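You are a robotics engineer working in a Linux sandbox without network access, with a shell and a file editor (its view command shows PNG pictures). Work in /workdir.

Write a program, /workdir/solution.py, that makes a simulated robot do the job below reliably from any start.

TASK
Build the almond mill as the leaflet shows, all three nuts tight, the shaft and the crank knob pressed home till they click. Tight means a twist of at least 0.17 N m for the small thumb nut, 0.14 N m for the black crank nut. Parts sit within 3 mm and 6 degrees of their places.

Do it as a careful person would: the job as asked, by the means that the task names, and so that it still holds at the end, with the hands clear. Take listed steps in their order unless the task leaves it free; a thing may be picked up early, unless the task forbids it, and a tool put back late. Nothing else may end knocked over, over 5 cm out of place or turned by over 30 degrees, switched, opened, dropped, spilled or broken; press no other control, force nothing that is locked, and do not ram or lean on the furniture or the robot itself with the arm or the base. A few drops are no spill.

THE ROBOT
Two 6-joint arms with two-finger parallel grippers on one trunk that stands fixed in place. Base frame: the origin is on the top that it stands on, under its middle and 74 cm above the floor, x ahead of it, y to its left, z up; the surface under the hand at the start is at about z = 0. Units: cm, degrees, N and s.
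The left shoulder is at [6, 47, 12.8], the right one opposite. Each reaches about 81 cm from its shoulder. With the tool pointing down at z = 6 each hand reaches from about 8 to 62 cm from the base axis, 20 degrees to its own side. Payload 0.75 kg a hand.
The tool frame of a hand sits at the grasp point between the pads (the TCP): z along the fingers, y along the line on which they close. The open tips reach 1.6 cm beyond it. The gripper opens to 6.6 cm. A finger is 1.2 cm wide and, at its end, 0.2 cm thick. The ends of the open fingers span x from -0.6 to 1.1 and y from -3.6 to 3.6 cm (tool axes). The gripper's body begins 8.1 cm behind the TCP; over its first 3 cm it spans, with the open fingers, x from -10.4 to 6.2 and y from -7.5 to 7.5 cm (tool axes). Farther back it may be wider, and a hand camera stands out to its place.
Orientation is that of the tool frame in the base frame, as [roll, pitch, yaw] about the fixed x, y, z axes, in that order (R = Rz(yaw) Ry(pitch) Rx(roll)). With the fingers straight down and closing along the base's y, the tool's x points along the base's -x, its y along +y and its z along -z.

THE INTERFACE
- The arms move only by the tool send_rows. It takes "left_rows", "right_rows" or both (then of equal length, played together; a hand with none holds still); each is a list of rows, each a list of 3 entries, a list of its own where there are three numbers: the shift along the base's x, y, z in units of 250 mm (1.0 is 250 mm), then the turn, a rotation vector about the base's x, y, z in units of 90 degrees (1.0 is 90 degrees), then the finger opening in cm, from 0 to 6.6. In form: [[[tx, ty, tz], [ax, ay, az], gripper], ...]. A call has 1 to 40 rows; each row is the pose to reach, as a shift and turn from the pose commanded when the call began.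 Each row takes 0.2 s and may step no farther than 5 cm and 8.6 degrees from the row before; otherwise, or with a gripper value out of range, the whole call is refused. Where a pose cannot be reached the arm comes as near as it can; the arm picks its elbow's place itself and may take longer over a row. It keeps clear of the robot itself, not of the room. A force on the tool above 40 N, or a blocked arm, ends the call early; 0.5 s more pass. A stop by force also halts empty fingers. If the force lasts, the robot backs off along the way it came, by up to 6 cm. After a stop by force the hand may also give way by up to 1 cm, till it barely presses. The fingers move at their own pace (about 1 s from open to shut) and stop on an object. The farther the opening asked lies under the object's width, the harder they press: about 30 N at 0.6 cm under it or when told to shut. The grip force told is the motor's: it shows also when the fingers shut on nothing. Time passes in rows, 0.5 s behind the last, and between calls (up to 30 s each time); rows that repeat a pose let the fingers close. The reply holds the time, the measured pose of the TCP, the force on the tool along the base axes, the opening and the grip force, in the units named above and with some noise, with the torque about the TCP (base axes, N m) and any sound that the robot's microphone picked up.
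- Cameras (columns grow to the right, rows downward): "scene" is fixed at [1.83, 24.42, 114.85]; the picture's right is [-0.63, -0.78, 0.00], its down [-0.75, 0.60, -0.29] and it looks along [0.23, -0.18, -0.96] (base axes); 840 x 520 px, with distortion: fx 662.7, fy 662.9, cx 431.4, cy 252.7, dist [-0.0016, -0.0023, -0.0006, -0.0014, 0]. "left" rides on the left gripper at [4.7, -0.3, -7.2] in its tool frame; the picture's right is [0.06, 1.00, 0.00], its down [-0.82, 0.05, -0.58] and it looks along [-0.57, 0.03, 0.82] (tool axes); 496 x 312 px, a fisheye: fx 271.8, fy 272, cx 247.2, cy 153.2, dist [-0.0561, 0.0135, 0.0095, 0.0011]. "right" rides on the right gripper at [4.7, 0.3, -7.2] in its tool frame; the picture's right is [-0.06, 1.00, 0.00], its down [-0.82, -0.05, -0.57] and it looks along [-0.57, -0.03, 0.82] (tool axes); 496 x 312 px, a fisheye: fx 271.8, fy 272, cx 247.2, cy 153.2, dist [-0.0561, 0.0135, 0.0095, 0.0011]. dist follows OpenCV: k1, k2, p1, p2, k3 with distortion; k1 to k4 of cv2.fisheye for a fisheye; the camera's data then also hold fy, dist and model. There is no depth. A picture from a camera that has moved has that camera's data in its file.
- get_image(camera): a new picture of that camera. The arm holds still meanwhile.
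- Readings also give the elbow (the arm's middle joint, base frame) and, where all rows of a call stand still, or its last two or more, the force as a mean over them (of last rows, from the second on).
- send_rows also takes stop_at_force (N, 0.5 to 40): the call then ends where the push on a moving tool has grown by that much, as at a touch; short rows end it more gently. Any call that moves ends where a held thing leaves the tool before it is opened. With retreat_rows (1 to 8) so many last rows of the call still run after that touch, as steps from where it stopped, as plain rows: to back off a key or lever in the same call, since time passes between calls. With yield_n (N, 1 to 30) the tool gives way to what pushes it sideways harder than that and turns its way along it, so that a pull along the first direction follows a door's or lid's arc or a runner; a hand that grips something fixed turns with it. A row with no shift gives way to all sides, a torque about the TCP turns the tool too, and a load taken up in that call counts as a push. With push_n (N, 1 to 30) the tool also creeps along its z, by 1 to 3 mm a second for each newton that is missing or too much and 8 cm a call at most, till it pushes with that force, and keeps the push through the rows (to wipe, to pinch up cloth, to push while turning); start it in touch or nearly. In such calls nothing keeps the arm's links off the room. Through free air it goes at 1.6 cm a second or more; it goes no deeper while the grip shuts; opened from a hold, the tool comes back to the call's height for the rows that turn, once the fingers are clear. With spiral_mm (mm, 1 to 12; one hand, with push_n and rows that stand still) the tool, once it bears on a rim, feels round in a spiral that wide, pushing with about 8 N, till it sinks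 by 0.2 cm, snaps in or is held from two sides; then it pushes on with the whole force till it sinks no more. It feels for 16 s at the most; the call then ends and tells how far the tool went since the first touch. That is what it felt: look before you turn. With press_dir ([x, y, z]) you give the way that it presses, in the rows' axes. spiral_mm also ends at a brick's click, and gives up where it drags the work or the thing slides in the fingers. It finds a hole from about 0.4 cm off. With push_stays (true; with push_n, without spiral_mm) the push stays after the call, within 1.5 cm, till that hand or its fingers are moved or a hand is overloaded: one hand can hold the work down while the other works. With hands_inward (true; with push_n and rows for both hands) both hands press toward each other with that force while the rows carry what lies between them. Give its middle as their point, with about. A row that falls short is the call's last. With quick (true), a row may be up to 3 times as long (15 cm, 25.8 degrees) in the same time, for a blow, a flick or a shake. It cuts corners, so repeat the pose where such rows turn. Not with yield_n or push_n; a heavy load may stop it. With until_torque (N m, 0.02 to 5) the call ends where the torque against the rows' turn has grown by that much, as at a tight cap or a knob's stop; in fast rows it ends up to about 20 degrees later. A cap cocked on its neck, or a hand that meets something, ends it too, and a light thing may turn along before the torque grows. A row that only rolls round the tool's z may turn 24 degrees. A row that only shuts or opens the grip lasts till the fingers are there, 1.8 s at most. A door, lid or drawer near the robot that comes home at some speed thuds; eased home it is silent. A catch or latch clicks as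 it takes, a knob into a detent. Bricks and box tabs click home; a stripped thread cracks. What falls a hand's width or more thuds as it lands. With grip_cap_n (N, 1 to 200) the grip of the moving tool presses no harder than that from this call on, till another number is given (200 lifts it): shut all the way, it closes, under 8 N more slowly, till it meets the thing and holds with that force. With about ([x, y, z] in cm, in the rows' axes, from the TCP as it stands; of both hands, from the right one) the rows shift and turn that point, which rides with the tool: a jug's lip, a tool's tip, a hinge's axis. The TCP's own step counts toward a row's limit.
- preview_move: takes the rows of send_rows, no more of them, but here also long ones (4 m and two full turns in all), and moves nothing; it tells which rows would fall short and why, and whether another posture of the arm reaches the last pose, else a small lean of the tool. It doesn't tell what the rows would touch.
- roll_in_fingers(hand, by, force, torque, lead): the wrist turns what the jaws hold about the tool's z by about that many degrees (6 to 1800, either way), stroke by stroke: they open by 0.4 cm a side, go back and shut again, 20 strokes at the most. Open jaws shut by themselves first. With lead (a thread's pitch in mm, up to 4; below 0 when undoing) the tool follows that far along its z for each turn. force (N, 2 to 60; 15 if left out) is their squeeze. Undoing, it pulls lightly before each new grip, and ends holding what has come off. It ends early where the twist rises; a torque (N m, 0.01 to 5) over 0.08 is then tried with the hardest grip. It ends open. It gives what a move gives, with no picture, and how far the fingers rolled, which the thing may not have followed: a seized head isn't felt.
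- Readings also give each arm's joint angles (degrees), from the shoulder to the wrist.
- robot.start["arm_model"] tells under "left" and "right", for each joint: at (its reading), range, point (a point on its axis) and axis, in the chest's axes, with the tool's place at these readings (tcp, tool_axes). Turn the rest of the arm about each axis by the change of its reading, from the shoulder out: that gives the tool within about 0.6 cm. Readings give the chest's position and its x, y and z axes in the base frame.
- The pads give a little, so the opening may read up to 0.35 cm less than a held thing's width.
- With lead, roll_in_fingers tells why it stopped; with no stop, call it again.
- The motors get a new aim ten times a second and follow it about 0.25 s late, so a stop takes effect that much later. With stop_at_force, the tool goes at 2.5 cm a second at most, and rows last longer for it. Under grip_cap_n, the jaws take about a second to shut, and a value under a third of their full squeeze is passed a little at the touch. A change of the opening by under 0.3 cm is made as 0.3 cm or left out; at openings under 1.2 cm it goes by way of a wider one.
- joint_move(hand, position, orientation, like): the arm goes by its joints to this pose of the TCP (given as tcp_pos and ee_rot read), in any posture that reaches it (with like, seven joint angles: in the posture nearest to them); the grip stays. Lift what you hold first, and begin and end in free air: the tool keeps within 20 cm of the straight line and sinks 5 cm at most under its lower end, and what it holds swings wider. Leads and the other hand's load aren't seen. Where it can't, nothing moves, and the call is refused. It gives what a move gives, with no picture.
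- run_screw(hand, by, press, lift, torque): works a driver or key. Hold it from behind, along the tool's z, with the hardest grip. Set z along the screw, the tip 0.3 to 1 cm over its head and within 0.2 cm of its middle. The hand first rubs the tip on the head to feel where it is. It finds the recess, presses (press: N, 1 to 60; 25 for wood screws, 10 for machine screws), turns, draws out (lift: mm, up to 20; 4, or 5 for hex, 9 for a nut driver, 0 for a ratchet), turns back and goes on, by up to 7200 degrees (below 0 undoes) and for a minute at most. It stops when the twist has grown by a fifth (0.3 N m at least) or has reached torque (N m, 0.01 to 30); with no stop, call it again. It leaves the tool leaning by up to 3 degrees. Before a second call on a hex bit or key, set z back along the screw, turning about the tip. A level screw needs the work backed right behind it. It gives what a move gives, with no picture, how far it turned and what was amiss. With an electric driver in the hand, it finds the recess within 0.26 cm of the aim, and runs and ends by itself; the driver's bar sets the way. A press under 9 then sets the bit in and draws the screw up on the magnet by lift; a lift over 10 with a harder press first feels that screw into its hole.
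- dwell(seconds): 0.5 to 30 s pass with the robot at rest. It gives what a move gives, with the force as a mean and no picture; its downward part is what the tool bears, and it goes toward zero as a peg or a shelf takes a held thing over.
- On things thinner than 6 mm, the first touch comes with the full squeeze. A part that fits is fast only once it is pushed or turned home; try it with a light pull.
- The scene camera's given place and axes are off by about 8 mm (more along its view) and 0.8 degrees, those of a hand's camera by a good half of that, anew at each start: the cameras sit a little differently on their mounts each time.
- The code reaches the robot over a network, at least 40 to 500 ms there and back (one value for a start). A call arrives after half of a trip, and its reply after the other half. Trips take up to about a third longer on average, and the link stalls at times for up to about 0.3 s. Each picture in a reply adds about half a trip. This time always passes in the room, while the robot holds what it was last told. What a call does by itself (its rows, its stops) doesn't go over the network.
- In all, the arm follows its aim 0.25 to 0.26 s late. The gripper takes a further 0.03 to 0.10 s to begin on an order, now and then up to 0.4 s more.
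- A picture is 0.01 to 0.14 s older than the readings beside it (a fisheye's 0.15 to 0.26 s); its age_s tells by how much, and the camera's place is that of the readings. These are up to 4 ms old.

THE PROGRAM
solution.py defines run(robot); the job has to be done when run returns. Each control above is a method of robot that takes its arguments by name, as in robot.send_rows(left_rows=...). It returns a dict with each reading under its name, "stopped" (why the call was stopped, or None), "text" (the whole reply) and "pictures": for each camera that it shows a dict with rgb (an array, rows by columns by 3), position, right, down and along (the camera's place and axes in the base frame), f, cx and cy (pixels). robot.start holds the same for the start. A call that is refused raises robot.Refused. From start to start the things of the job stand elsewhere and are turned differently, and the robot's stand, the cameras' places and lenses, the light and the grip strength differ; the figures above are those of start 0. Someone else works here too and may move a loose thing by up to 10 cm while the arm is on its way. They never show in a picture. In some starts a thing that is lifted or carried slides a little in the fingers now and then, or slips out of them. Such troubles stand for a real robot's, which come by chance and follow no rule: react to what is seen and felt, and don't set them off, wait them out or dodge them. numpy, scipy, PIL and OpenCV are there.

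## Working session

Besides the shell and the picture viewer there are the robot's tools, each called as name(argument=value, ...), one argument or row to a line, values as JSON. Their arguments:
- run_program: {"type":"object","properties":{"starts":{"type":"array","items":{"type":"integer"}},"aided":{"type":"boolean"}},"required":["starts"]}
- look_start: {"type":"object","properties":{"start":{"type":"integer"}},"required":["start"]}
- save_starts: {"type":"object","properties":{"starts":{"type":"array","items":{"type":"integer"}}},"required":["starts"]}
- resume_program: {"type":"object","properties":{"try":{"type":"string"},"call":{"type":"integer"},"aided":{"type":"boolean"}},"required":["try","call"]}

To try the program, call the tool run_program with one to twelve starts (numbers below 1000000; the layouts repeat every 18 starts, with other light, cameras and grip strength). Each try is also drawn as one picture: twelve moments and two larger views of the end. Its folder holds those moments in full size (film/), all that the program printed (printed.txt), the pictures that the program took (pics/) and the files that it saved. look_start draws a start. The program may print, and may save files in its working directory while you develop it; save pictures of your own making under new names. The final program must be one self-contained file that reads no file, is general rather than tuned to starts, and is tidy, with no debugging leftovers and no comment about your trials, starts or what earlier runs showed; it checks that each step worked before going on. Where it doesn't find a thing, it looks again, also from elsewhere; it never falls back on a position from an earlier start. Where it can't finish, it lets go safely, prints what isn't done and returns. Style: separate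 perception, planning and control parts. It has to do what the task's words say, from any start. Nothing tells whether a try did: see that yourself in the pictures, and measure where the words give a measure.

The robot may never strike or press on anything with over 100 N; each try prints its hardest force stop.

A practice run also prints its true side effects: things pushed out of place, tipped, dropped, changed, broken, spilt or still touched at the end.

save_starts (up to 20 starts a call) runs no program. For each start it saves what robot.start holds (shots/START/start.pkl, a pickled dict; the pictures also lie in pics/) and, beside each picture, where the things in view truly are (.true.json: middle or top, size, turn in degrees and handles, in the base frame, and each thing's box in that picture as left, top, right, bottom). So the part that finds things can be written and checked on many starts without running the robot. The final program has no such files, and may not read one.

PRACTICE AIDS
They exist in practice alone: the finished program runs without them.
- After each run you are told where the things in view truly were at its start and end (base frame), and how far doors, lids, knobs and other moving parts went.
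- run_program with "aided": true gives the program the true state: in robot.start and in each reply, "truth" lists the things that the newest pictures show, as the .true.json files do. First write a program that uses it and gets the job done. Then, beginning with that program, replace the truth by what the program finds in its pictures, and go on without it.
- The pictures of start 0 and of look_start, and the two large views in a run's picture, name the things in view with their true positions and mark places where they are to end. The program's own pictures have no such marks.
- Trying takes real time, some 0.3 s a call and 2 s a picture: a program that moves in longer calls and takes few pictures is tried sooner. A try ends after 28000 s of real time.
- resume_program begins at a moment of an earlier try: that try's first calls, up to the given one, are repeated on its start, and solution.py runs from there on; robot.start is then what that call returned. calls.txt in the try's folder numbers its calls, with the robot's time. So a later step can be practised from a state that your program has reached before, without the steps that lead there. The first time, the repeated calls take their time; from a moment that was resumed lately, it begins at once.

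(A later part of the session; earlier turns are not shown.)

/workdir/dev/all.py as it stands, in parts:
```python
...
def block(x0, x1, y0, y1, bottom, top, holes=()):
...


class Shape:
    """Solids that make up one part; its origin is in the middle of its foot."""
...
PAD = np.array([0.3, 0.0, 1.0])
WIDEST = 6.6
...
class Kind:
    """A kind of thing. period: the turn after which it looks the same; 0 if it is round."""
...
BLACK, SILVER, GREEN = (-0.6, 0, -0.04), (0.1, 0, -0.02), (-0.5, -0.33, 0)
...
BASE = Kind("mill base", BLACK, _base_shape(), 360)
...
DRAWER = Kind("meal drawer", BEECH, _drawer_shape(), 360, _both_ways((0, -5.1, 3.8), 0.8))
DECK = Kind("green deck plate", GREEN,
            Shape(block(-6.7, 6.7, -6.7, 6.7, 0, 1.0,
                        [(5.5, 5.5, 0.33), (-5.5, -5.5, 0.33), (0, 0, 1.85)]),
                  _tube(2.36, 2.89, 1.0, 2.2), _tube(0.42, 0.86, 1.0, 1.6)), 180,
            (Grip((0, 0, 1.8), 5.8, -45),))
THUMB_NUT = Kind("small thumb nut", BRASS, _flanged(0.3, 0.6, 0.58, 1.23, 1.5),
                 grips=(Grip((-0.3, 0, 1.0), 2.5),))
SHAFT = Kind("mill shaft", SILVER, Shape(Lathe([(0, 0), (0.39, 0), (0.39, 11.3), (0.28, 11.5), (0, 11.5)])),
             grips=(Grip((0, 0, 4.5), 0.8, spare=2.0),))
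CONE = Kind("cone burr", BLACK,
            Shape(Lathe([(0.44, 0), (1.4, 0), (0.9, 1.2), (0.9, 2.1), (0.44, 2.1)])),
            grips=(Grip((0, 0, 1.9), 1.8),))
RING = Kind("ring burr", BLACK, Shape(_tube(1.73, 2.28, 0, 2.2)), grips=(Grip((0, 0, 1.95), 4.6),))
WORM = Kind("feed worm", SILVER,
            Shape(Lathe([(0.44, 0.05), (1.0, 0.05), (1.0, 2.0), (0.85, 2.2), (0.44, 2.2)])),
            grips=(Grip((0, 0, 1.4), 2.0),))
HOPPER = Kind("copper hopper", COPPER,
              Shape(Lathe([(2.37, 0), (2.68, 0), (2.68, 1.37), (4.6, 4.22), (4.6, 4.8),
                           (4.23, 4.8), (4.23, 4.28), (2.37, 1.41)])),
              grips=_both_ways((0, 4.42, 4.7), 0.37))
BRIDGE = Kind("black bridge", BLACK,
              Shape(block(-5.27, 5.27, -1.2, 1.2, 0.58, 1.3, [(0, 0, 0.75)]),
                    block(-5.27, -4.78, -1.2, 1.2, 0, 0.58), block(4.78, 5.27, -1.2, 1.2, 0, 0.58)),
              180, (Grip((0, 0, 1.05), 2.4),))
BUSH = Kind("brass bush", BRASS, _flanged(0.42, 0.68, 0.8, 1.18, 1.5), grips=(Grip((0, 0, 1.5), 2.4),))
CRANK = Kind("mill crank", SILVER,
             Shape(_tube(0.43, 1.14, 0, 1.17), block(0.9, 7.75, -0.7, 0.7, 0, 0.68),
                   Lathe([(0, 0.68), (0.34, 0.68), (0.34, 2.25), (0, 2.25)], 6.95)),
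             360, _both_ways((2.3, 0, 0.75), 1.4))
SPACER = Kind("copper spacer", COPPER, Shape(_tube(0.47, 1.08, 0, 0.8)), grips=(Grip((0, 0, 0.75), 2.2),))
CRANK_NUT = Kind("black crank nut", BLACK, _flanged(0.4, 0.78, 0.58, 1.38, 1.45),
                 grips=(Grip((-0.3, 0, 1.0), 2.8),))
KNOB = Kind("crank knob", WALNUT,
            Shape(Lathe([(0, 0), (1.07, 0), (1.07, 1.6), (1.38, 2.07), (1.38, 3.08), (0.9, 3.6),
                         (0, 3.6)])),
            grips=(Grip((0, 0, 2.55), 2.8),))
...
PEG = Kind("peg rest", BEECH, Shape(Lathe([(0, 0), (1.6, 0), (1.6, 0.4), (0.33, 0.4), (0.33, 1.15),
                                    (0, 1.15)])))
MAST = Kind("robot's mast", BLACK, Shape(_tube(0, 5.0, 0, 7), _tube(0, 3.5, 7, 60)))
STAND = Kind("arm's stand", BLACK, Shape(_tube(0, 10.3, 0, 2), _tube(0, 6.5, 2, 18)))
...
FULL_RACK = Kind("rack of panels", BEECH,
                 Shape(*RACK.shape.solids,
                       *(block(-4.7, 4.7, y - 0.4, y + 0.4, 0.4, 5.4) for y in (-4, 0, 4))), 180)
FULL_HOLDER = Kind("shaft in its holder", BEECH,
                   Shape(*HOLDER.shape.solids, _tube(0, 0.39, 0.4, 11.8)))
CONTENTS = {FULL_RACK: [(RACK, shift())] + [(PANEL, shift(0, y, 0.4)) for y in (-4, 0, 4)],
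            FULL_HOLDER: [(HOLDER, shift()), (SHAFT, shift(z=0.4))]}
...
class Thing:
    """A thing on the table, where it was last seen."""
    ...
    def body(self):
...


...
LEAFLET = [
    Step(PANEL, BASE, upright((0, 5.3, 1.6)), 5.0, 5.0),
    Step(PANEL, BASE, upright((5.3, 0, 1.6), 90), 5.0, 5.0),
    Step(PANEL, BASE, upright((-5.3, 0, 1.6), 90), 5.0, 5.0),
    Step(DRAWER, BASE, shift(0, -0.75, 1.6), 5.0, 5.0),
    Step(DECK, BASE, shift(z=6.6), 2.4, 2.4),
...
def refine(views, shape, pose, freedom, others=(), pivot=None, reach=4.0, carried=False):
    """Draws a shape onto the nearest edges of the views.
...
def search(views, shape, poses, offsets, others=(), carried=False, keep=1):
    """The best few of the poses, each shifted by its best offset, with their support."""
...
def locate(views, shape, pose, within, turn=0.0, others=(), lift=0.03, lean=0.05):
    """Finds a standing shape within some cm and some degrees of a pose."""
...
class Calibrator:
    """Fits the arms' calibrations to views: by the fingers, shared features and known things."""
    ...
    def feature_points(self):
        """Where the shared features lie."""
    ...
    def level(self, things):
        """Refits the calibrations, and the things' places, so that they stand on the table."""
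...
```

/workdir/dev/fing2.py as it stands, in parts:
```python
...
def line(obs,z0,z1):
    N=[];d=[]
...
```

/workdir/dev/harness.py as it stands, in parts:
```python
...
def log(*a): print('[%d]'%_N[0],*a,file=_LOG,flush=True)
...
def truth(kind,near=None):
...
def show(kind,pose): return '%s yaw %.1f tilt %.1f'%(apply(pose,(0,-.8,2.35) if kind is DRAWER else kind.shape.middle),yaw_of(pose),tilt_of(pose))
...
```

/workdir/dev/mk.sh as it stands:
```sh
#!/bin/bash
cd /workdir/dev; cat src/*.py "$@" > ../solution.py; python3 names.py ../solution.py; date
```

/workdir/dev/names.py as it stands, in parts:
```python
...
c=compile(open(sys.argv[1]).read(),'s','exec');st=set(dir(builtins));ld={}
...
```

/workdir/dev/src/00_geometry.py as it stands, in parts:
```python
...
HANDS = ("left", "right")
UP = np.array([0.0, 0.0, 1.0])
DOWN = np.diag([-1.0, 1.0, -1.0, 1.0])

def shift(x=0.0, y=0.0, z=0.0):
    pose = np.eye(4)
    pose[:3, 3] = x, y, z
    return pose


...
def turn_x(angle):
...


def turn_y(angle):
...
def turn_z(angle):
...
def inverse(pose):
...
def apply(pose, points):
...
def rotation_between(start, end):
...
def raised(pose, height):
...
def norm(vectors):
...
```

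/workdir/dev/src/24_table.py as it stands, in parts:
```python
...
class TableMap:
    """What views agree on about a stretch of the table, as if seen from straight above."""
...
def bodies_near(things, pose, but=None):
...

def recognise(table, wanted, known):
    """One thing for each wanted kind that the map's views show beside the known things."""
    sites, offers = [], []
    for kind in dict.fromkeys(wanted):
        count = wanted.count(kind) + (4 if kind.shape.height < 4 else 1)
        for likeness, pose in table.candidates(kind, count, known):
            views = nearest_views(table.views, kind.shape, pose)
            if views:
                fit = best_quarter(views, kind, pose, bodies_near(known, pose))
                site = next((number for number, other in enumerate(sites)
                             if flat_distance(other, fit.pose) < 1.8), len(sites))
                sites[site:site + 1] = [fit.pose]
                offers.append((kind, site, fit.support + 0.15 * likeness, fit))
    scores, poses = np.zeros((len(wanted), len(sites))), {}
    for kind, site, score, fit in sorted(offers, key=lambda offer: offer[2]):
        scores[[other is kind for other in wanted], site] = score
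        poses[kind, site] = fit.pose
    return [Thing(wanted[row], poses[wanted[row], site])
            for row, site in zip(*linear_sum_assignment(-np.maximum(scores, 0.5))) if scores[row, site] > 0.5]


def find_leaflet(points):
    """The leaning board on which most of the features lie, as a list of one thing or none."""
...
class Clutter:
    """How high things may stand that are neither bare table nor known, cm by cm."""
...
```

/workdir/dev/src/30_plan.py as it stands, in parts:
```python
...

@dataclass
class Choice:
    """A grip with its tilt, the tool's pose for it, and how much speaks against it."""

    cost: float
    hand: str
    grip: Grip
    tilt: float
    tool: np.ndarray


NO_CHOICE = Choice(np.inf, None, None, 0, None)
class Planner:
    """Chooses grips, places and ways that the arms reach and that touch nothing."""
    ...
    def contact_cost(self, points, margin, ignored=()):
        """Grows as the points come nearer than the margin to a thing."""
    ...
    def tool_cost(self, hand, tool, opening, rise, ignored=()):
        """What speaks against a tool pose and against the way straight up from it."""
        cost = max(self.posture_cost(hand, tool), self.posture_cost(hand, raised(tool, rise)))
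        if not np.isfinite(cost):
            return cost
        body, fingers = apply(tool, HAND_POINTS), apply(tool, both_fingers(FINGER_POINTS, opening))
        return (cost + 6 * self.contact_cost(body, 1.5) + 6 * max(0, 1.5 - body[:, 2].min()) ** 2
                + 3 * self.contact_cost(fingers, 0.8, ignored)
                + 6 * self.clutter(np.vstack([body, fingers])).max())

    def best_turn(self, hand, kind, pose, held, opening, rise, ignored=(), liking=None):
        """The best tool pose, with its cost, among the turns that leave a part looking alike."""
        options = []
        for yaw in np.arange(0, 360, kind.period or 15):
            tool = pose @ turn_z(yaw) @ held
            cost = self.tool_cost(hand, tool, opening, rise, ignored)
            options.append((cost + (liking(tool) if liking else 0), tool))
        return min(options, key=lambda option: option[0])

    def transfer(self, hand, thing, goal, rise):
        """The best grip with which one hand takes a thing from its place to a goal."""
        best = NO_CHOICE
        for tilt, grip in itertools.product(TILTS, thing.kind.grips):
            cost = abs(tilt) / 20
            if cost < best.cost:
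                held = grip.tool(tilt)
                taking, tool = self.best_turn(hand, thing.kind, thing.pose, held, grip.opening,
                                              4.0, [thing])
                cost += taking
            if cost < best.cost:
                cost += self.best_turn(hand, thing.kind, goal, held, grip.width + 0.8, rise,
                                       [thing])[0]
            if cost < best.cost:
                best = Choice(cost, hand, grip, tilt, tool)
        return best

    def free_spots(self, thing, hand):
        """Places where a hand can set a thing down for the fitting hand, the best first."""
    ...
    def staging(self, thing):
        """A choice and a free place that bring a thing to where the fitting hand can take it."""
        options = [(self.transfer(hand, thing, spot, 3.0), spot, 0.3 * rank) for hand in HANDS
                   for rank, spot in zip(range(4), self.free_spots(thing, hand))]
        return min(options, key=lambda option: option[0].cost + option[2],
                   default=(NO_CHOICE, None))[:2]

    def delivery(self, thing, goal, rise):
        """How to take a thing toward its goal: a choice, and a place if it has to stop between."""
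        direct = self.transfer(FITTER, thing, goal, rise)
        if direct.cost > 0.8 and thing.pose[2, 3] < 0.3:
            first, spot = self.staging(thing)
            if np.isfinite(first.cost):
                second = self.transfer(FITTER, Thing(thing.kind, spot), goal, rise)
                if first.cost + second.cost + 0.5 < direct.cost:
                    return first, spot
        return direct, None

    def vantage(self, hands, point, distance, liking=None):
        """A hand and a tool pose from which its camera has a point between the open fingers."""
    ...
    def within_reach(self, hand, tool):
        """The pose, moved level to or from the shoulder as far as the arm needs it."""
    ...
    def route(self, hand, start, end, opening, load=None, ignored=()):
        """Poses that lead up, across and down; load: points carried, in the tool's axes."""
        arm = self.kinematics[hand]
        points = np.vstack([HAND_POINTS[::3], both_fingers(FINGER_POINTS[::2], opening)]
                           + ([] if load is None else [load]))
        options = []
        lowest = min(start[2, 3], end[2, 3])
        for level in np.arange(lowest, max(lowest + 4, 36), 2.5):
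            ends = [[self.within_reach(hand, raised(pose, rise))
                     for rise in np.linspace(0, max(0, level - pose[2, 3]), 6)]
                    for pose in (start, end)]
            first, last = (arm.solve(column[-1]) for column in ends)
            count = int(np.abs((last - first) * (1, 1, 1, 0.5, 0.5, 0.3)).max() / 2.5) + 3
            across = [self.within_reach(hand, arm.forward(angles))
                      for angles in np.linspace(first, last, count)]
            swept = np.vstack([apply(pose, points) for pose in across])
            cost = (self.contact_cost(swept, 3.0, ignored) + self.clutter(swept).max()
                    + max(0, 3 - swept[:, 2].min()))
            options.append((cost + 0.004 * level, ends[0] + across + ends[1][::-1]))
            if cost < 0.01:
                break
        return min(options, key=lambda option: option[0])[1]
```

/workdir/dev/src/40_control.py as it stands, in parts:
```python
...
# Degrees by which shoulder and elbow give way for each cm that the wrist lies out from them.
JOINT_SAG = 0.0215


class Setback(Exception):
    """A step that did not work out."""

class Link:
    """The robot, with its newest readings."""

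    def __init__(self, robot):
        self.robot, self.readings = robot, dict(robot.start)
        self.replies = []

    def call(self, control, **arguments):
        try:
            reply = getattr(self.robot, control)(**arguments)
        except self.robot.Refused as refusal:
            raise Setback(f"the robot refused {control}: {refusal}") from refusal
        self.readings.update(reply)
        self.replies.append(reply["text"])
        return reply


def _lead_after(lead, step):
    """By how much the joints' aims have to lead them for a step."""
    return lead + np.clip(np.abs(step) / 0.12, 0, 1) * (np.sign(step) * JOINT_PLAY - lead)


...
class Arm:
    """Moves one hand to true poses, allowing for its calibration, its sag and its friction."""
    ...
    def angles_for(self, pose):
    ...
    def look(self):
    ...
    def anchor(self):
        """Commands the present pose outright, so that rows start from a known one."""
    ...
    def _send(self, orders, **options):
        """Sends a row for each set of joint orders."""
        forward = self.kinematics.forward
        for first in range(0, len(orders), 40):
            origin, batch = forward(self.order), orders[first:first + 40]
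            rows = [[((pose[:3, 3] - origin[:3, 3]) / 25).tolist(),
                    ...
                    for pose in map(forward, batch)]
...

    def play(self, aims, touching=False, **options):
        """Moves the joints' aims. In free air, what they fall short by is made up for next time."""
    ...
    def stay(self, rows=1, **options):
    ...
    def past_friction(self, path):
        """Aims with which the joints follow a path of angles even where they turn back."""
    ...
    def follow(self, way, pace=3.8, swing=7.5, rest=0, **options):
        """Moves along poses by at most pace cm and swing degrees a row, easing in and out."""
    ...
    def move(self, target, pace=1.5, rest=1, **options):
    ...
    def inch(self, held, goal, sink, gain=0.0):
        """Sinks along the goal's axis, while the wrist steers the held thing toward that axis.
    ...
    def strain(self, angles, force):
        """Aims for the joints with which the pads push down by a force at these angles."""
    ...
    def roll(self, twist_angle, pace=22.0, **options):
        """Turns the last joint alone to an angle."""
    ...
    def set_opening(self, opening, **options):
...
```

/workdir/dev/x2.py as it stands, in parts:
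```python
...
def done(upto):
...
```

```bash
cd /workdir/dev; python3 - <<'E'
s=open('src/30_plan.py').read()
s=s.replace("def transfer(self, hand, thing, goal, rise):","def transfer(self, hand, thing, goal, rise, tilt_cost=0.12):").replace("cost = abs(tilt) / 20\n","cost = abs(tilt) * tilt_cost\n").replace("self.transfer(hand, thing, spot, 3.0)","self.transfer(hand, thing, spot, 3.0, 0.05)")
s=s.replace('''        return (cost + 6 * self.contact_cost(body, 1.5) + 6 * max(0, 1.5 - body[:, 2].min()) ** 2
                + 3 * self.contact_cost(fingers, 0.8, ignored)
''','''        mill = [thing for thing in self.things if thing.fitted]
        return (cost + 6 * self.contact_cost(body, 1.5, mill) + 2 * self.contact_cost(body, 0.1)
                + 3 * self.contact_cost(fingers, 0.8, [*ignored, *mill])
                + 6 * max(0, 1.5 - body[:, 2].min()) ** 2
''')
s=s.replace('''        options = [(self.transfer(hand, thing, spot, 3.0, 0.05), spot, 0.3 * rank) for hand in HANDS
                   for rank, spot in zip(range(4), self.free_spots(thing, hand))]
        return min(options, key=lambda option: option[0].cost + option[2],
                   default=(NO_CHOICE, None))[:2]
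''','''        best = (np.inf, NO_CHOICE, None)
        for rank, *spots in zip(range(4), *(self.free_spots(thing, hand) for hand in HANDS)):
            for hand, spot in zip(HANDS, spots) if best[0] > rank else ():
                choice = self.transfer(hand, thing, spot, 3.0, tilt_cost=0.05)
                best = min(best, (choice.cost + 0.3 * rank, choice, spot), key=first)
        return best[1:]
''').replace("first, spot = self.staging","staged, spot = self.staging").replace("first.cost","staged.cost").replace("return first, spot","return staged, spot").replace("key=lambda option: option[0]","key=first")
s=s.replace("first, last = (arm.solve","here, there = (arm.solve").replace("(last - first)","(there - here)").replace("np.linspace(first, last","np.linspace(here, there")
open('src/30_plan.py','w').write(s)
s=open('src/00_geometry.py').read()
s=s.replace("def shift(",'''def first(option):
    return option[0]


def shift(''',1)
open('src/00_geometry.py','w').write(s)
s=open('src/40_control.py').read()
s=s.replace("for first in range(0, len(orders), 40)","for start in range(0, len(orders), 40)").replace("orders[first:first + 40]","orders[start:start + 40]")
s=s.replace('''JOINT_SAG = 0.0215
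''','''JOINT_SAG = 0.0215
# N m for each radian that a joint is kept from its aim.
JOINT_STIFFNESS = np.array([43, 265, 227, 78, 37, 10.4])
''')
open('src/40_control.py','w').write(s)
E
cat > src/45_skills.py <<'E'


def station(x, y, z, yaw=0, tilt=0, lean=0):
    return shift(x, y, z) @ turn_z(yaw) @ turn_y(tilt) @ turn_x(lean) @ DOWN


REST = {"left": station(34, 42, 26), "right": station(30, -36, 26, 20)}


class Hands:
    """Both arms, of which only one at a time is away from its rest."""

    def __init__(self, link, things):
        self.arms = {hand: Arm(link, hand) for hand in HANDS}
        self.planner = Planner({hand: arm.kinematics for hand, arm in self.arms.items()}, things)
        self.away = set(HANDS)

    def rest(self, hand):
        if hand in self.away:
            arm = self.arms[hand]
            arm.follow(self.planner.route(hand, arm.tool, REST[hand], arm.opening))
            self.away.remove(hand)

    def travel(self, hand, end, hold=None):
        """Takes a hand to a pose through free air: empty and open, or with what it holds."""
        for other in set(HANDS) - {hand}:
            self.rest(other)
        self.away.add(hand)
        arm, end = self.arms[hand], self.planner.within_reach(hand, end)
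        if hold is None:
            arm.ordered_opening = WIDEST
            arm.follow(self.planner.route(hand, arm.tool, end, WIDEST), rest=2)
            if not arm.anchored:
                arm.anchor()
        else:
            load = apply(hold.pose, hold.thing.kind.shape.hull)
            arm.follow(self.planner.route(hand, arm.tool, end, arm.opening, load, [hold.thing]),
                       pace=3.0, rest=2)
        return arm


def come_over(arm, held, goal, height, within):
    """Brings a held thing down to a height above its goal, and over it to within some cm."""
    offset = arm.offset(held, goal)
    if offset[2] > height + 1.5 or norm(offset[:2]) > 0.5:
        arm.move(goal @ shift(z=height + 0.8) @ inverse(held))
    for _ in range(7):
        offset = arm.offset(held, goal)
        log('  over', offset - (0, 0, height, 0))  #D
        if offset[2] < height + 0.1 and norm(offset[:2]) < within:
            break
        arm.inch(held, goal, max(0, 0.8 * (offset[2] - height)), gain=0.9)


def lower(arm, held, goal, entry, firmness=0.25):
    """Lowers a held thing until the arm lags by firmness cm; tells how high the thing is then."""
    height, lag = arm.offset(held, goal)[2], 0.0
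    while lag < firmness and height > -0.7:
        careful = height > entry - 0.4 or lag > 0.12
        sink = 0.16 if careful else np.clip(height - 0.3, 0.16, 0.7)
        arm.inch(held, goal, sink, gain=0.7 * (height > entry + 0.05 and lag < 0.05))
        sunk = height - arm.offset(held, goal)[2]
        height, lag = height - sunk, max(0, lag + 0.85 * sink - sunk)
        log('  lower', arm.offset(held, goal), 'lag %.2f' % lag, arm.force)  #D
    return height


def jiggle(arm, depth):
    """Lets the wrist wobble a little while the tool sinks, to free a part that binds."""
    angles = arm.angles
    aim, = arm.past_friction([arm.angles_for(raised(arm.tool, -depth))])
    rows = np.arange(1, 25)[:, None]
    wobble = (0, 0, 0, 1.0, 0.6, 1.2) * np.sin(2 * np.pi * rows / (1, 1, 1, 12, 4.8, 8))
    arm.play([*(aim + wobble), aim], touching=True)


def press(arm, most):
    """Pushes down ever harder, up to most N; tells whether something was heard to click."""
    angles, height, heard = arm.angles, arm.tool[2, 3], len(arm.link.replies)
    for force in np.arange(4, most + 1, 2.5):
        arm.play([arm.strain(angles, force)] * 3, touching=True)
        log('  press', force, arm.tool[:3, 3], arm.force)  #D
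        if arm.link.clicked_since(heard) or arm.tool[2, 3] < height - 1:
            break
    arm.play([arm.angles] * 2, touching=True)
    return arm.link.clicked_since(heard)


def screw(arm, width, torque):
    """Runs the nut between the open fingers down its thread; tells whether it became tight."""
    low, high = arm.kinematics.limits[5] + (22, -22)
    for stroke in range(12):
        arm.roll(low)
        arm.set_opening(0, grip_cap_n=12)
        free = []
        while arm.aim[5] < high - 30:
            arm.roll(arm.aim[5] + (15 if stroke > 4 else 100))
            free.append(arm.torque)
            log('  screw', stroke, 'aim %.1f lag %.2f Tz %.2f z %.2f' % (arm.aim[5], arm.aim[5] - arm.angles[5], arm.torque, arm.tool[2, 3]), arm.opening)  #D
            if arm.torque > 0.25:
                break
        if arm.torque > 0.25:
            arm.set_opening(0, grip_cap_n=200)
            for _ in range(8):
                arm.roll(arm.aim[5] + 3)
                log('  tighten', 'aim %.1f lag %.2f Tz %.2f' % (arm.aim[5], arm.aim[5] - arm.angles[5], arm.torque), arm.opening)  #D
                if arm.torque > 0.12 + 1.6 * torque:
                    arm.roll(arm.angles[5])
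                    return True
        arm.set_opening(width + 1.1)
    return False


E
cat > src/50_job.py <<'E'
# ======================================================================================
# THE JOB
# ======================================================================================

# Tool poses whose pictures cover the table and, between them, turn every joint.
SURVEY = {
    "left": [(33, 20, 30, 70, 20, 0), (16, 23, 29, 50, 40, 20), (16, 14, 21, 10, 10, -10),
             (23, 7, 26, 0, 40, -10), (38, 4, 23, -50, -10, 10), (42, 37, 25, 30, 20, -20),
             (26, 40, 28, 10, 20, -20), (32, 41, 26, -110, 30, -10), (39, 36, 29, -180, 40, -30),
             (34, 11, 30, 170, 30, 0)],
    "right": [(37, -11, 30, 170, 20, -10), (38, -22, 25, -180, 40, 20), (22, -23, 25, 90, 30, -10),
              (23, 3, 20, 40, -20, 0), (19, -26, 22, 0, 40, 10), (36, -23, 29, -30, 20, 20),
              (44, -19, 27, -50, 10, 20), (19, -12, 22, -90, 20, -30)]}
LARGE = [BASE, DECK, DRAWER, FULL_RACK, HOPPER]
SMALL = [FULL_HOLDER, PEG, THUMB_NUT, THUMB_NUT, CONE, RING, WORM, BRIDGE, BUSH, CRANK, SPACER,
         CRANK_NUT, KNOB]
LOOKALIKES = [(THUMB_NUT, BUSH), (CONE, CRANK_NUT)]
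SURE = 0.5
# Where to try a part that did not go in at once, in cm along the tool's x and y.
TAPS = [(0, 0), (0.08, 0), (-0.08, 0), (0, 0.07), (0, -0.07), (0.16, 0), (-0.16, 0), (0.09, 0.08),
        (-0.09, -0.08), (0.09, -0.08), (-0.09, 0.08), (0, 0.15), (0, -0.15)]


class Scout:
    """Finds the things on the table, and finds them again when they are not where they were."""

    def __init__(self, hands, things):
        self.hands, self.things = hands, things
        self.screens = []

    def survey(self):
        arms = self.hands.arms
        self.things += [Thing(MAST, shift())]
        self.things += [Thing(STAND, shift(*arm.kinematics.shoulder[:2])) for arm in arms.values()]
        views = {hand: [self.hands.travel(hand, station(*pose)).look() for pose in SURVEY[hand]]
                 for hand in HANDS}
        calibrator = Calibrator({hand: arm.calibration for hand, arm in arms.items()}, views)
        self.screens = find_leaflet(calibrator.feature_points())
        self.things += self.screens
        table = TableMap(calibrator.views, self.screens)
        found = recognise(table, LARGE, self.things)
        found += recognise(table, SMALL, self.things + found)
        calibrator.level(found)
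        self.things += [Thing(kind, thing.pose @ place) for thing in found
                        for kind, place in CONTENTS.get(thing.kind, [(thing.kind, shift())])]
        self.hands.planner.clutter = Clutter(calibrator.views, self.things)
        for hand, arm in arms.items(): log('cal', hand, arm.calibration.joints, arm.calibration.mount)  #D
        for thing in self.things: log('thing', thing.kind.name, show(thing.kind, thing.pose))  #D
        log('MISSING', [k.name for k in LARGE + SMALL if not any(t.kind is k for t in found)], len(found))  #D

    def look_at(self, point, distance, count):
        """Views of a point from different sides."""
        views = []
        for _ in range(count):
            hand, tool = self.hands.planner.vantage(
                HANDS, point, distance,
                lambda tool: sum(max(0, tool[:3, 0] @ view.tool[:3, 0] + 0.3) for view in views))
            if hand is not None:
                views.append(self.hands.travel(hand, tool).look())
        return views

    def seek(self, kind, places):
        """Looks for a thing round some places, and then over the whole table."""
        sweep = [(x, y) for y in (45, 22, 0, -22) for x in (12, 32, 52)]
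        for x, y in [*places, *sweep]:
            views = self.look_at((x, y, 0), 22, 2)
            if views:
                table = TableMap(views, self.screens, ((x - 20, x + 20), (y - 20, y + 20)))
                for thing in recognise(table, [kind], self.things, least=0.68):
                    self.things.append(thing)
                    log('FOUND', kind.name, show(kind, thing.pose), truth(kind, thing.pose))  #D
                    return thing
        raise GiveUp(f"the {kind.name} cannot be found")


class Builder:
    """Takes the steps of the leaflet one by one, and checks each."""

    def __init__(self, robot):
        self.link, self.things = Link(robot), []
        self.hands = Hands(self.link, self.things)
        self.planner = self.hands.planner
        self.scout = Scout(self.hands, self.things)
        self.mill, self.lost_at, self.done = {}, [], []

    def build(self):
        self.scout.survey()
        self.study_base()
        self.go_on()

    def go_on(self):
        for step in LEAFLET[len(self.done):]:
            checkpoint(self)  #D
            self.take(step)
            self.done.append(step)

    def others(self, thing):
        return bodies_near(self.things, thing.pose, thing)

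    def loose(self, kind):
        things = [thing for thing in self.things if thing.kind is kind and not thing.fitted]
        return things or [self.scout.seek(kind, self.lost_at)]

    def study_base(self):
        """Measures the base from near, where its grooves tell its back from its front."""
        base = self.mill[BASE] = self.loose(BASE)[0]
        views = self.scout.look_at(apply(base.pose, (0, 0, 5)), 13, 2)
        fits = [locate(views, BASE.shape, base.pose @ turn_z(yaw), 0.8, 2, self.others(base), 0.1)
                for yaw in (0, 180)]
        base.pose, base.fitted = max(fits, key=lambda fit: fit.support).pose, True
        log('BASE', [round(f.support, 3) for f in fits], show(BASE, base.pose), truth(BASE))  #D

    def take(self, step):
        for _ in range(5):
            try:
                return self.fit(step)
            except Setback as setback:
                log('SETBACK', setback)  #D
                reason = setback
                self.let_go()
        raise GiveUp(str(reason))

    def let_go(self):
        for hand in list(self.hands.away):
            arm = self.hands.arms[hand]
            if arm.ordered_opening == 0 and arm.opening > 0.15:
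                raise GiveUp("holding")
            arm.set_opening(arm.opening + 1)
            arm.move(self.planner.within_reach(hand, raised(arm.tool, 5)))

    def goal(self, step):
        return self.mill[step.guide].pose @ step.seat

    def fit(self, step):
        for _ in range(3):
            (choice, spot), thing = min(
                ((self.planner.delivery(thing, self.goal(step), step.rise + 2.5), thing)
                 for thing in self.loose(step.kind)), key=lambda plan: plan[0][0].cost)
            log('=====', step.kind.name, choice.hand, 'cost %.1f' % choice.cost, 'tilt', choice.tilt, 'spot', spot is not None and spot[:2, 3])  #D
            if not np.isfinite(choice.cost):
                raise GiveUp(f"the {step.kind.name} or its place is out of reach")
            hold = self.pick(thing, choice)
            if spot is None:
                return self.mount(hold, step)
            self.set_down(hold, spot)
        raise Setback(f"the {step.kind.name} could not be brought within reach")

    def lose(self, thing, *places):
        self.things.remove(thing)
        self.lost_at = [place[:2, 3] for place in (*places, thing.pose)]
        raise Setback(f"the {thing.kind.name} is not where it should be")

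    def pick(self, thing, choice):
        kind, grip, others = thing.kind, choice.grip, self.others(thing)
        held = inverse(choice.tool) @ thing.pose
        above = 4.5 + max(0, kind.shape.height - grip.point[2] - 2)
        arm = self.hands.travel(choice.hand, raised(choice.tool, above))
        view = arm.look()
        fit = locate([view], *thing.body, 1.2, 5 * bool(kind.period), others)
        log('SEEN', kind.name, 'sup %.2f' % fit.support, (fit.pose - thing.pose)[:3, 3], show(kind, fit.pose), truth(kind, fit.pose)); mark(view, kind, fit.pose)  #D
        for other in [k for pair in LOOKALIKES if kind in pair for k in pair if k is not kind]: log('RIVAL', other.name, '%.2f' % locate([view], other.shape, fit.pose, .3, 0, others).support)  #D
        if fit.support < SURE:
            self.lose(thing)
        thing.pose = fit.pose
        arm.set_opening(grip.opening)
        come_over(arm, shift(*PAD), thing.pose @ inverse(held) @ shift(*PAD), 0, 0.06) if False else come_over(arm, held, thing.pose, 0, 0.06)
        arm.set_opening(0, grip_cap_n=200)
        arm.stay(1, touching=True)
        view = arm.look()
        fit = locate([view], *thing.body, 0.3, 2 * bool(kind.period), others)
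        free = refine([view], kind.shape, fit.pose, (.3, .3, .3, .05, .05, 3 * bool(kind.period)), others)  #D
        log('GRIPPED', kind.name, 'w', arm.opening, 'sup %.2f' % fit.support, fit.count, 'd', (inverse(view.tool) @ fit.pose - held)[:3, 3], 'yaw %.1f' % rotation_between(view.tool @ held, fit.pose)[2], 'free %.2f' % free.support, (inverse(view.tool) @ free.pose - held)[:3, 3]); mark(view, kind, fit.pose)  #D
        if fit.support < SURE - 0.1 or not -0.45 < arm.opening - grip.width < 0.3:
            arm.set_opening(grip.opening)
            self.lose(thing)
        hold = Hold(arm, thing, grip, inverse(view.tool) @ fit.pose)
        arm.inch(hold.pose, thing.pose, -3.5)
        return hold

    def check_hold(self, hold):
        """Looks at what the fingers hold, and allows for its having slid."""
        arm, shape = hold.arm, hold.thing.kind.shape
        view = arm.look()
        slides = np.outer(np.arange(0, 1.5, 0.04), -view.tool[2, :3])
        (_, slid), = search([view], shape, [hold.pose], slides, carried=True)
        pivot = inverse(slid) @ shift(*PAD)
        fit = refine([view], shape, slid, (0.2, 0.1, 0.1, 2, 4, 2), pivot=pivot, reach=6, carried=True)
        log('HELD', hold.thing.kind.name, 'w', arm.opening, 'sup %.2f' % fit.support, fit.count, 'slid', (slid - hold.pose)[:3, 3], 'd', (fit.pose - slid)[:3, 3], rotation_between(slid, fit.pose), show(hold.thing.kind, view.tool @ slid), truth(hold.thing.kind, view.tool @ slid)); mark(view, hold.thing.kind, view.tool @ slid)  #D
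        if fit.support < SURE - 0.15:
            self.lose(hold.thing, arm.tool)
        if norm(slid[:3, 3] - hold.pose[:3, 3]) > 0.1:
            hold.pose = slid
        return view

    def carry(self, hold, goal, rise):
        """Takes a held thing above a goal; tells the turn, among those alike, that it will have."""
        arm, thing = hold.arm, hold.thing
        _, tool = self.planner.best_turn(arm.hand, thing.kind, goal, inverse(hold.pose),
                                         hold.grip.width + 0.8, rise + 2, [thing])
        self.hands.travel(arm.hand, raised(tool, rise + 3), hold)
        return inverse(goal) @ tool @ hold.pose

    def release(self, hold, pose):
        arm = hold.arm
        hold.thing.pose = pose
        arm.set_opening(hold.grip.width + 0.9)
        arm.inch(hold.pose, pose, -2.5)
        arm.ordered_opening = WIDEST
        arm.move(self.planner.within_reach(arm.hand, raised(arm.tool, 3)), rest=3)

    def set_down(self, hold, spot):
        spot = spot @ self.carry(hold, spot, 0)
        self.check_hold(hold)
        come_over(hold.arm, hold.pose, spot, 0.2, 0.3)
        lower(hold.arm, hold.pose, spot, 0, firmness=0.12)
        self.release(hold, spot)

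    def track(self, view, guide, extra=()):
        """Measures anew where the mill stands, and the part of it that guides the next."""
        frame = self.mill.get(DECK, self.mill[BASE])
        fit = locate([view], *frame.body, 0.5, 2, [*self.others(frame), *extra], lift=0.003, lean=0.003)
        log('TRACK', frame.kind.name, 'sup %.2f' % fit.support, fit.count, (fit.pose - frame.pose)[:3, 3], '%.2f' % rotation_between(frame.pose, fit.pose)[2], show(frame.kind, fit.pose), truth(frame.kind)); mark(view, frame.kind, fit.pose)  #D
        if fit.support > SURE:
            moved = fit.pose @ inverse(frame.pose)
            for thing in self.things:
                if thing.fitted:
                    thing.pose = moved @ thing.pose
        if guide is not frame and guide.kind is not BASE:
            freedom = (0.003, 0.003, 0.003, 1, 1, 0) if guide.kind is SHAFT else (0.1, 0.1, 0.003, 0, 0, 3)
            fit = refine([view], *guide.body, freedom, [*self.others(guide), *extra], reach=7)
            log('GUIDE', guide.kind.name, 'sup %.2f' % fit.support, fit.count, rotation_between(guide.pose, fit.pose), show(guide.kind, fit.pose), truth(guide.kind)); mark(view, guide.kind, fit.pose)  #D
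            if fit.support > SURE:
                guide.pose = fit.pose

    def sight(self, hold, step):
        view = self.check_hold(hold)
        hold.thing.pose = view.tool @ hold.pose
        self.track(view, self.mill[step.guide])

    def insert(self, hold, step):
        """Feels a held part into its place; tells its pose there."""
        arm = hold.arm
        turn = self.carry(hold, self.goal(step), step.rise)
        self.sight(hold, step)
        if step.rise > step.entry + 1:
            arm.move(self.goal(step) @ turn @ shift(z=step.entry + 2.5) @ inverse(hold.pose), rest=2)
            self.sight(hold, step)
        seated = 0.8 if step.torque else 0.4
        for x, y in TAPS:
            sideways = arm.tool[:3, 1]
            goal = shift(*(y * sideways + x * np.cross(UP, sideways))) @ self.goal(step) @ turn
            come_over(arm, hold.pose, goal, step.entry + 0.25, 0.025)
            height = lower(arm, hold.pose, goal, step.entry)
            log('TAP', step.kind.name, (x, y), 'h %.2f' % height, 'entry %.2f' % step.entry, arm.offset(hold.pose, goal))  #D
            for _ in range(3):
                if seated < height < step.entry - 0.4:
                    jiggle(arm, 0.35)
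                    height = lower(arm, hold.pose, goal, step.entry)
                    log('JIG', step.kind.name, 'h %.2f' % height, arm.offset(hold.pose, goal))  #D
            if height < seated:
                return self.goal(step) @ turn
            mark(arm.look(), step.kind, arm.tool @ hold.pose); log('STUCK', truth(step.kind, goal))  #D
            arm.inch(hold.pose, goal, height - step.entry - 1.2)
        raise Setback(f"the {step.kind.name} does not go in")

    def mount(self, hold, step):
        arm, thing = hold.arm, hold.thing
        pose = self.insert(hold, step)
        if step.clicks:
            log('PRESS', press(arm, 28))
        if step.torque:
            arm.set_opening(hold.grip.width + 1.1)
            log('SCREW', screw(arm, hold.grip.width, step.torque))
        self.release(hold, pose)
        view = arm.look()
        self.track(view, self.mill[step.guide])
        fit = refine([view], thing.kind.shape, self.goal(step), (0.3, 0.3, 0.3, 3, 3, 3 * bool(thing.kind.period)), self.others(thing), reach=8)
        log('PLACED', thing.kind.name, 'sup %.2f' % fit.support, fit.count, (inverse(self.goal(step)) @ fit.pose)[:3, 3], rotation_between(self.goal(step), fit.pose), show(thing.kind, self.goal(step)), truth(thing.kind, fit.pose)); mark(view, thing.kind, fit.pose)  #D
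        thing.pose, thing.fitted, self.mill[thing.kind] = self.goal(step), True, thing


def run(robot):
    builder = Builder(robot)
    try:
        resume(builder) or builder.build()
    except GiveUp as reason:
        log('GIVEUP', reason)  #D
        print(f"Not done: {reason}.")
E
python3 - <<'E'
s=open('src/40_control.py').read()
s=s.replace('''class Link:''','''class GiveUp(Exception):
    """A reason why the job cannot be finished."""


class Link:''').replace('''        return reply

''','''        return reply

    def clicked_since(self, count):
        return any(line.startswith("heard") and ("snap" in line or "click" in line)
                   for text in self.replies[count:] for line in text.splitlines())

''',1)
open('src/40_control.py','w').write(s)
s=open('src/45_skills.py').read()
s=s.replace('''class Hands:''','''@dataclass
class Hold:
    """A thing in an arm's fingers, with its pose in the tool's axes."""

    arm: Arm
    thing: Thing
    grip: Grip
    pose: np.ndarray


class Hands:''')
open('src/45_skills.py','w').write(s)
s=open('src/24_table.py').read()
s=s.replace("def recognise(table, wanted, known):","def recognise(table, wanted, known, least=0.5):").replace("scores, 0.5)","scores, least)").replace("site] > 0.5]","site] > least]")
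open('src/24_table.py','w').write(s)
s=open('src/50_job.py').read()
s=s.replace("come_over(arm, shift(*PAD), thing.pose @ inverse(held) @ shift(*PAD), 0, 0.06) if False else ","")
open('src/50_job.py','w').write(s)
E
cat >> harness.py <<'E'
_KINDS={k.name:k for k in list(globals().values()) if isinstance(k,Kind)}
def mark(view,kind,pose):
    with open('marks.pkl','ab') as f: _pk.dump((view.n,kind.name,pose),f)
_ARM=('ordered_opening','lead','bias','order','anchored')
def checkpoint(b):
    d=dict(time=b.link.readings['time_s'],tcp=b.link.readings['left_tcp_pos'],n=_N[0],done=len(b.done),away=b.hands.away,clutter=b.planner.clutter.heights,model=b.link.readings['arm_model'],
      things=[(t.kind.name,t.pose,t.fitted,t in b.mill.values(),t.kind.shape.low,t.kind.shape.high) for t in b.things],
      arms={h:([getattr(a,k) for k in _ARM],a.calibration.joints,a.calibration.mount) for h,a in b.hands.arms.items()})
    _pk.dump(d,open('state_%02d_%d.pkl'%(len(b.done),_N[0]),'wb'));log('CHECKPOINT',len(b.done),'cpu %.0f'%_time.process_time(),_time.strftime('%H:%M:%S'))
def resume(b):
    import glob
    r=b.link.readings
    if r['time_s']<1: return False
    ds=[_pk.load(open(f,'rb')) for f in glob.glob('/workdir/runs/*/state_*.pkl')]
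    d=min(ds,key=lambda d:norm(np.array(d['tcp'])-r['left_tcp_pos'])+abs(d['time']-r['time_s'])/50);_N[0]=d['n']
    log('RESUME',d['done'],d['time'],r['time_s'],d['tcp'],r['left_tcp_pos'])
    b.done[:]=LEAFLET[:d['done']];b.hands.away=d['away'];c=b.planner.clutter=Clutter.__new__(Clutter);c.heights=d['clutter']
    for n,p,f,m,lo,hi in d['things']:
        t=Thing(_KINDS.get(n) or Kind(n,SILVER,Shape(block(lo[0],hi[0],lo[1],hi[1],lo[2],hi[2]))),p,f);b.things.append(t)
        if m: b.mill[t.kind]=t
        if n=='leaflet': b.scout.screens=[t]
    for h,(v,j,m) in d['arms'].items():
        a=b.hands.arms[h];a.calibration.joints,a.calibration.mount=j,m
        for k,x in zip(_ARM,v): setattr(a,k,x)
    b.go_on();return True
E
grep -h "heard" ../runs/02[01]*/log.txt | head -3; ./mk.sh harness.py; python3 plantest.py
```

```text
[7]    . send l 3  t 589.5 [34.64, 9.83, 12.11] F [2.2, -2.6, 12.0] Tz -0.06 w 0.67 29.9 heard: snap
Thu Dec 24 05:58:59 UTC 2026
18 8s nut:l-25!1.6>0.0 shaf:3.7/25 bush:1.1/7 knob:1.9/7
19 4s shaf:3.6/25
20 6s shaf:3.7/25 burr:r25!1.6>0.0 knob:2.2/-7
21 8s nut:l-25!1.3>0.0 cran:r!2.3>0.3
22 6s shaf:4.5/35 cran:r-25!1.8>0.3 knob:2.2/-15
23 5s knob:1.1/7
24 11s draw:l-35!3.6>0.2 nut:l-25!1.3>0.9/7 shaf:3.9/25 knob:2.0/15
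25 9s nut:2.1/15 shaf:3.8/25 burr:r>1.0/7 burr:1.0/7 worm:r>0.9/7 brid:r>1.3 bush:r>0.9/7 cran:r-7>2.0/7 spac:r>0.9/7 nut:3.1/15 knob:2.5/15
26 11s pane:1.3 nut:2.2/15 nut:l-25!1.3>0.0 shaf:4.5/35 burr:1.0/7 burr:1.0/7 worm:0.9/7 brid:r>1.3/7 bush:r>0.9/7 cran:r>2.6/-7 spac:r>0.9/7 nut:0.9/7 knob:3.4/-25
27 10s shaf:4.1/25 knob:3.4/-25
28 8s shaf:3.5/25 knob:0.9/7
29 7s shaf:3.8/25 nut:l-25!1.3>0.0 knob:1.4/7
```

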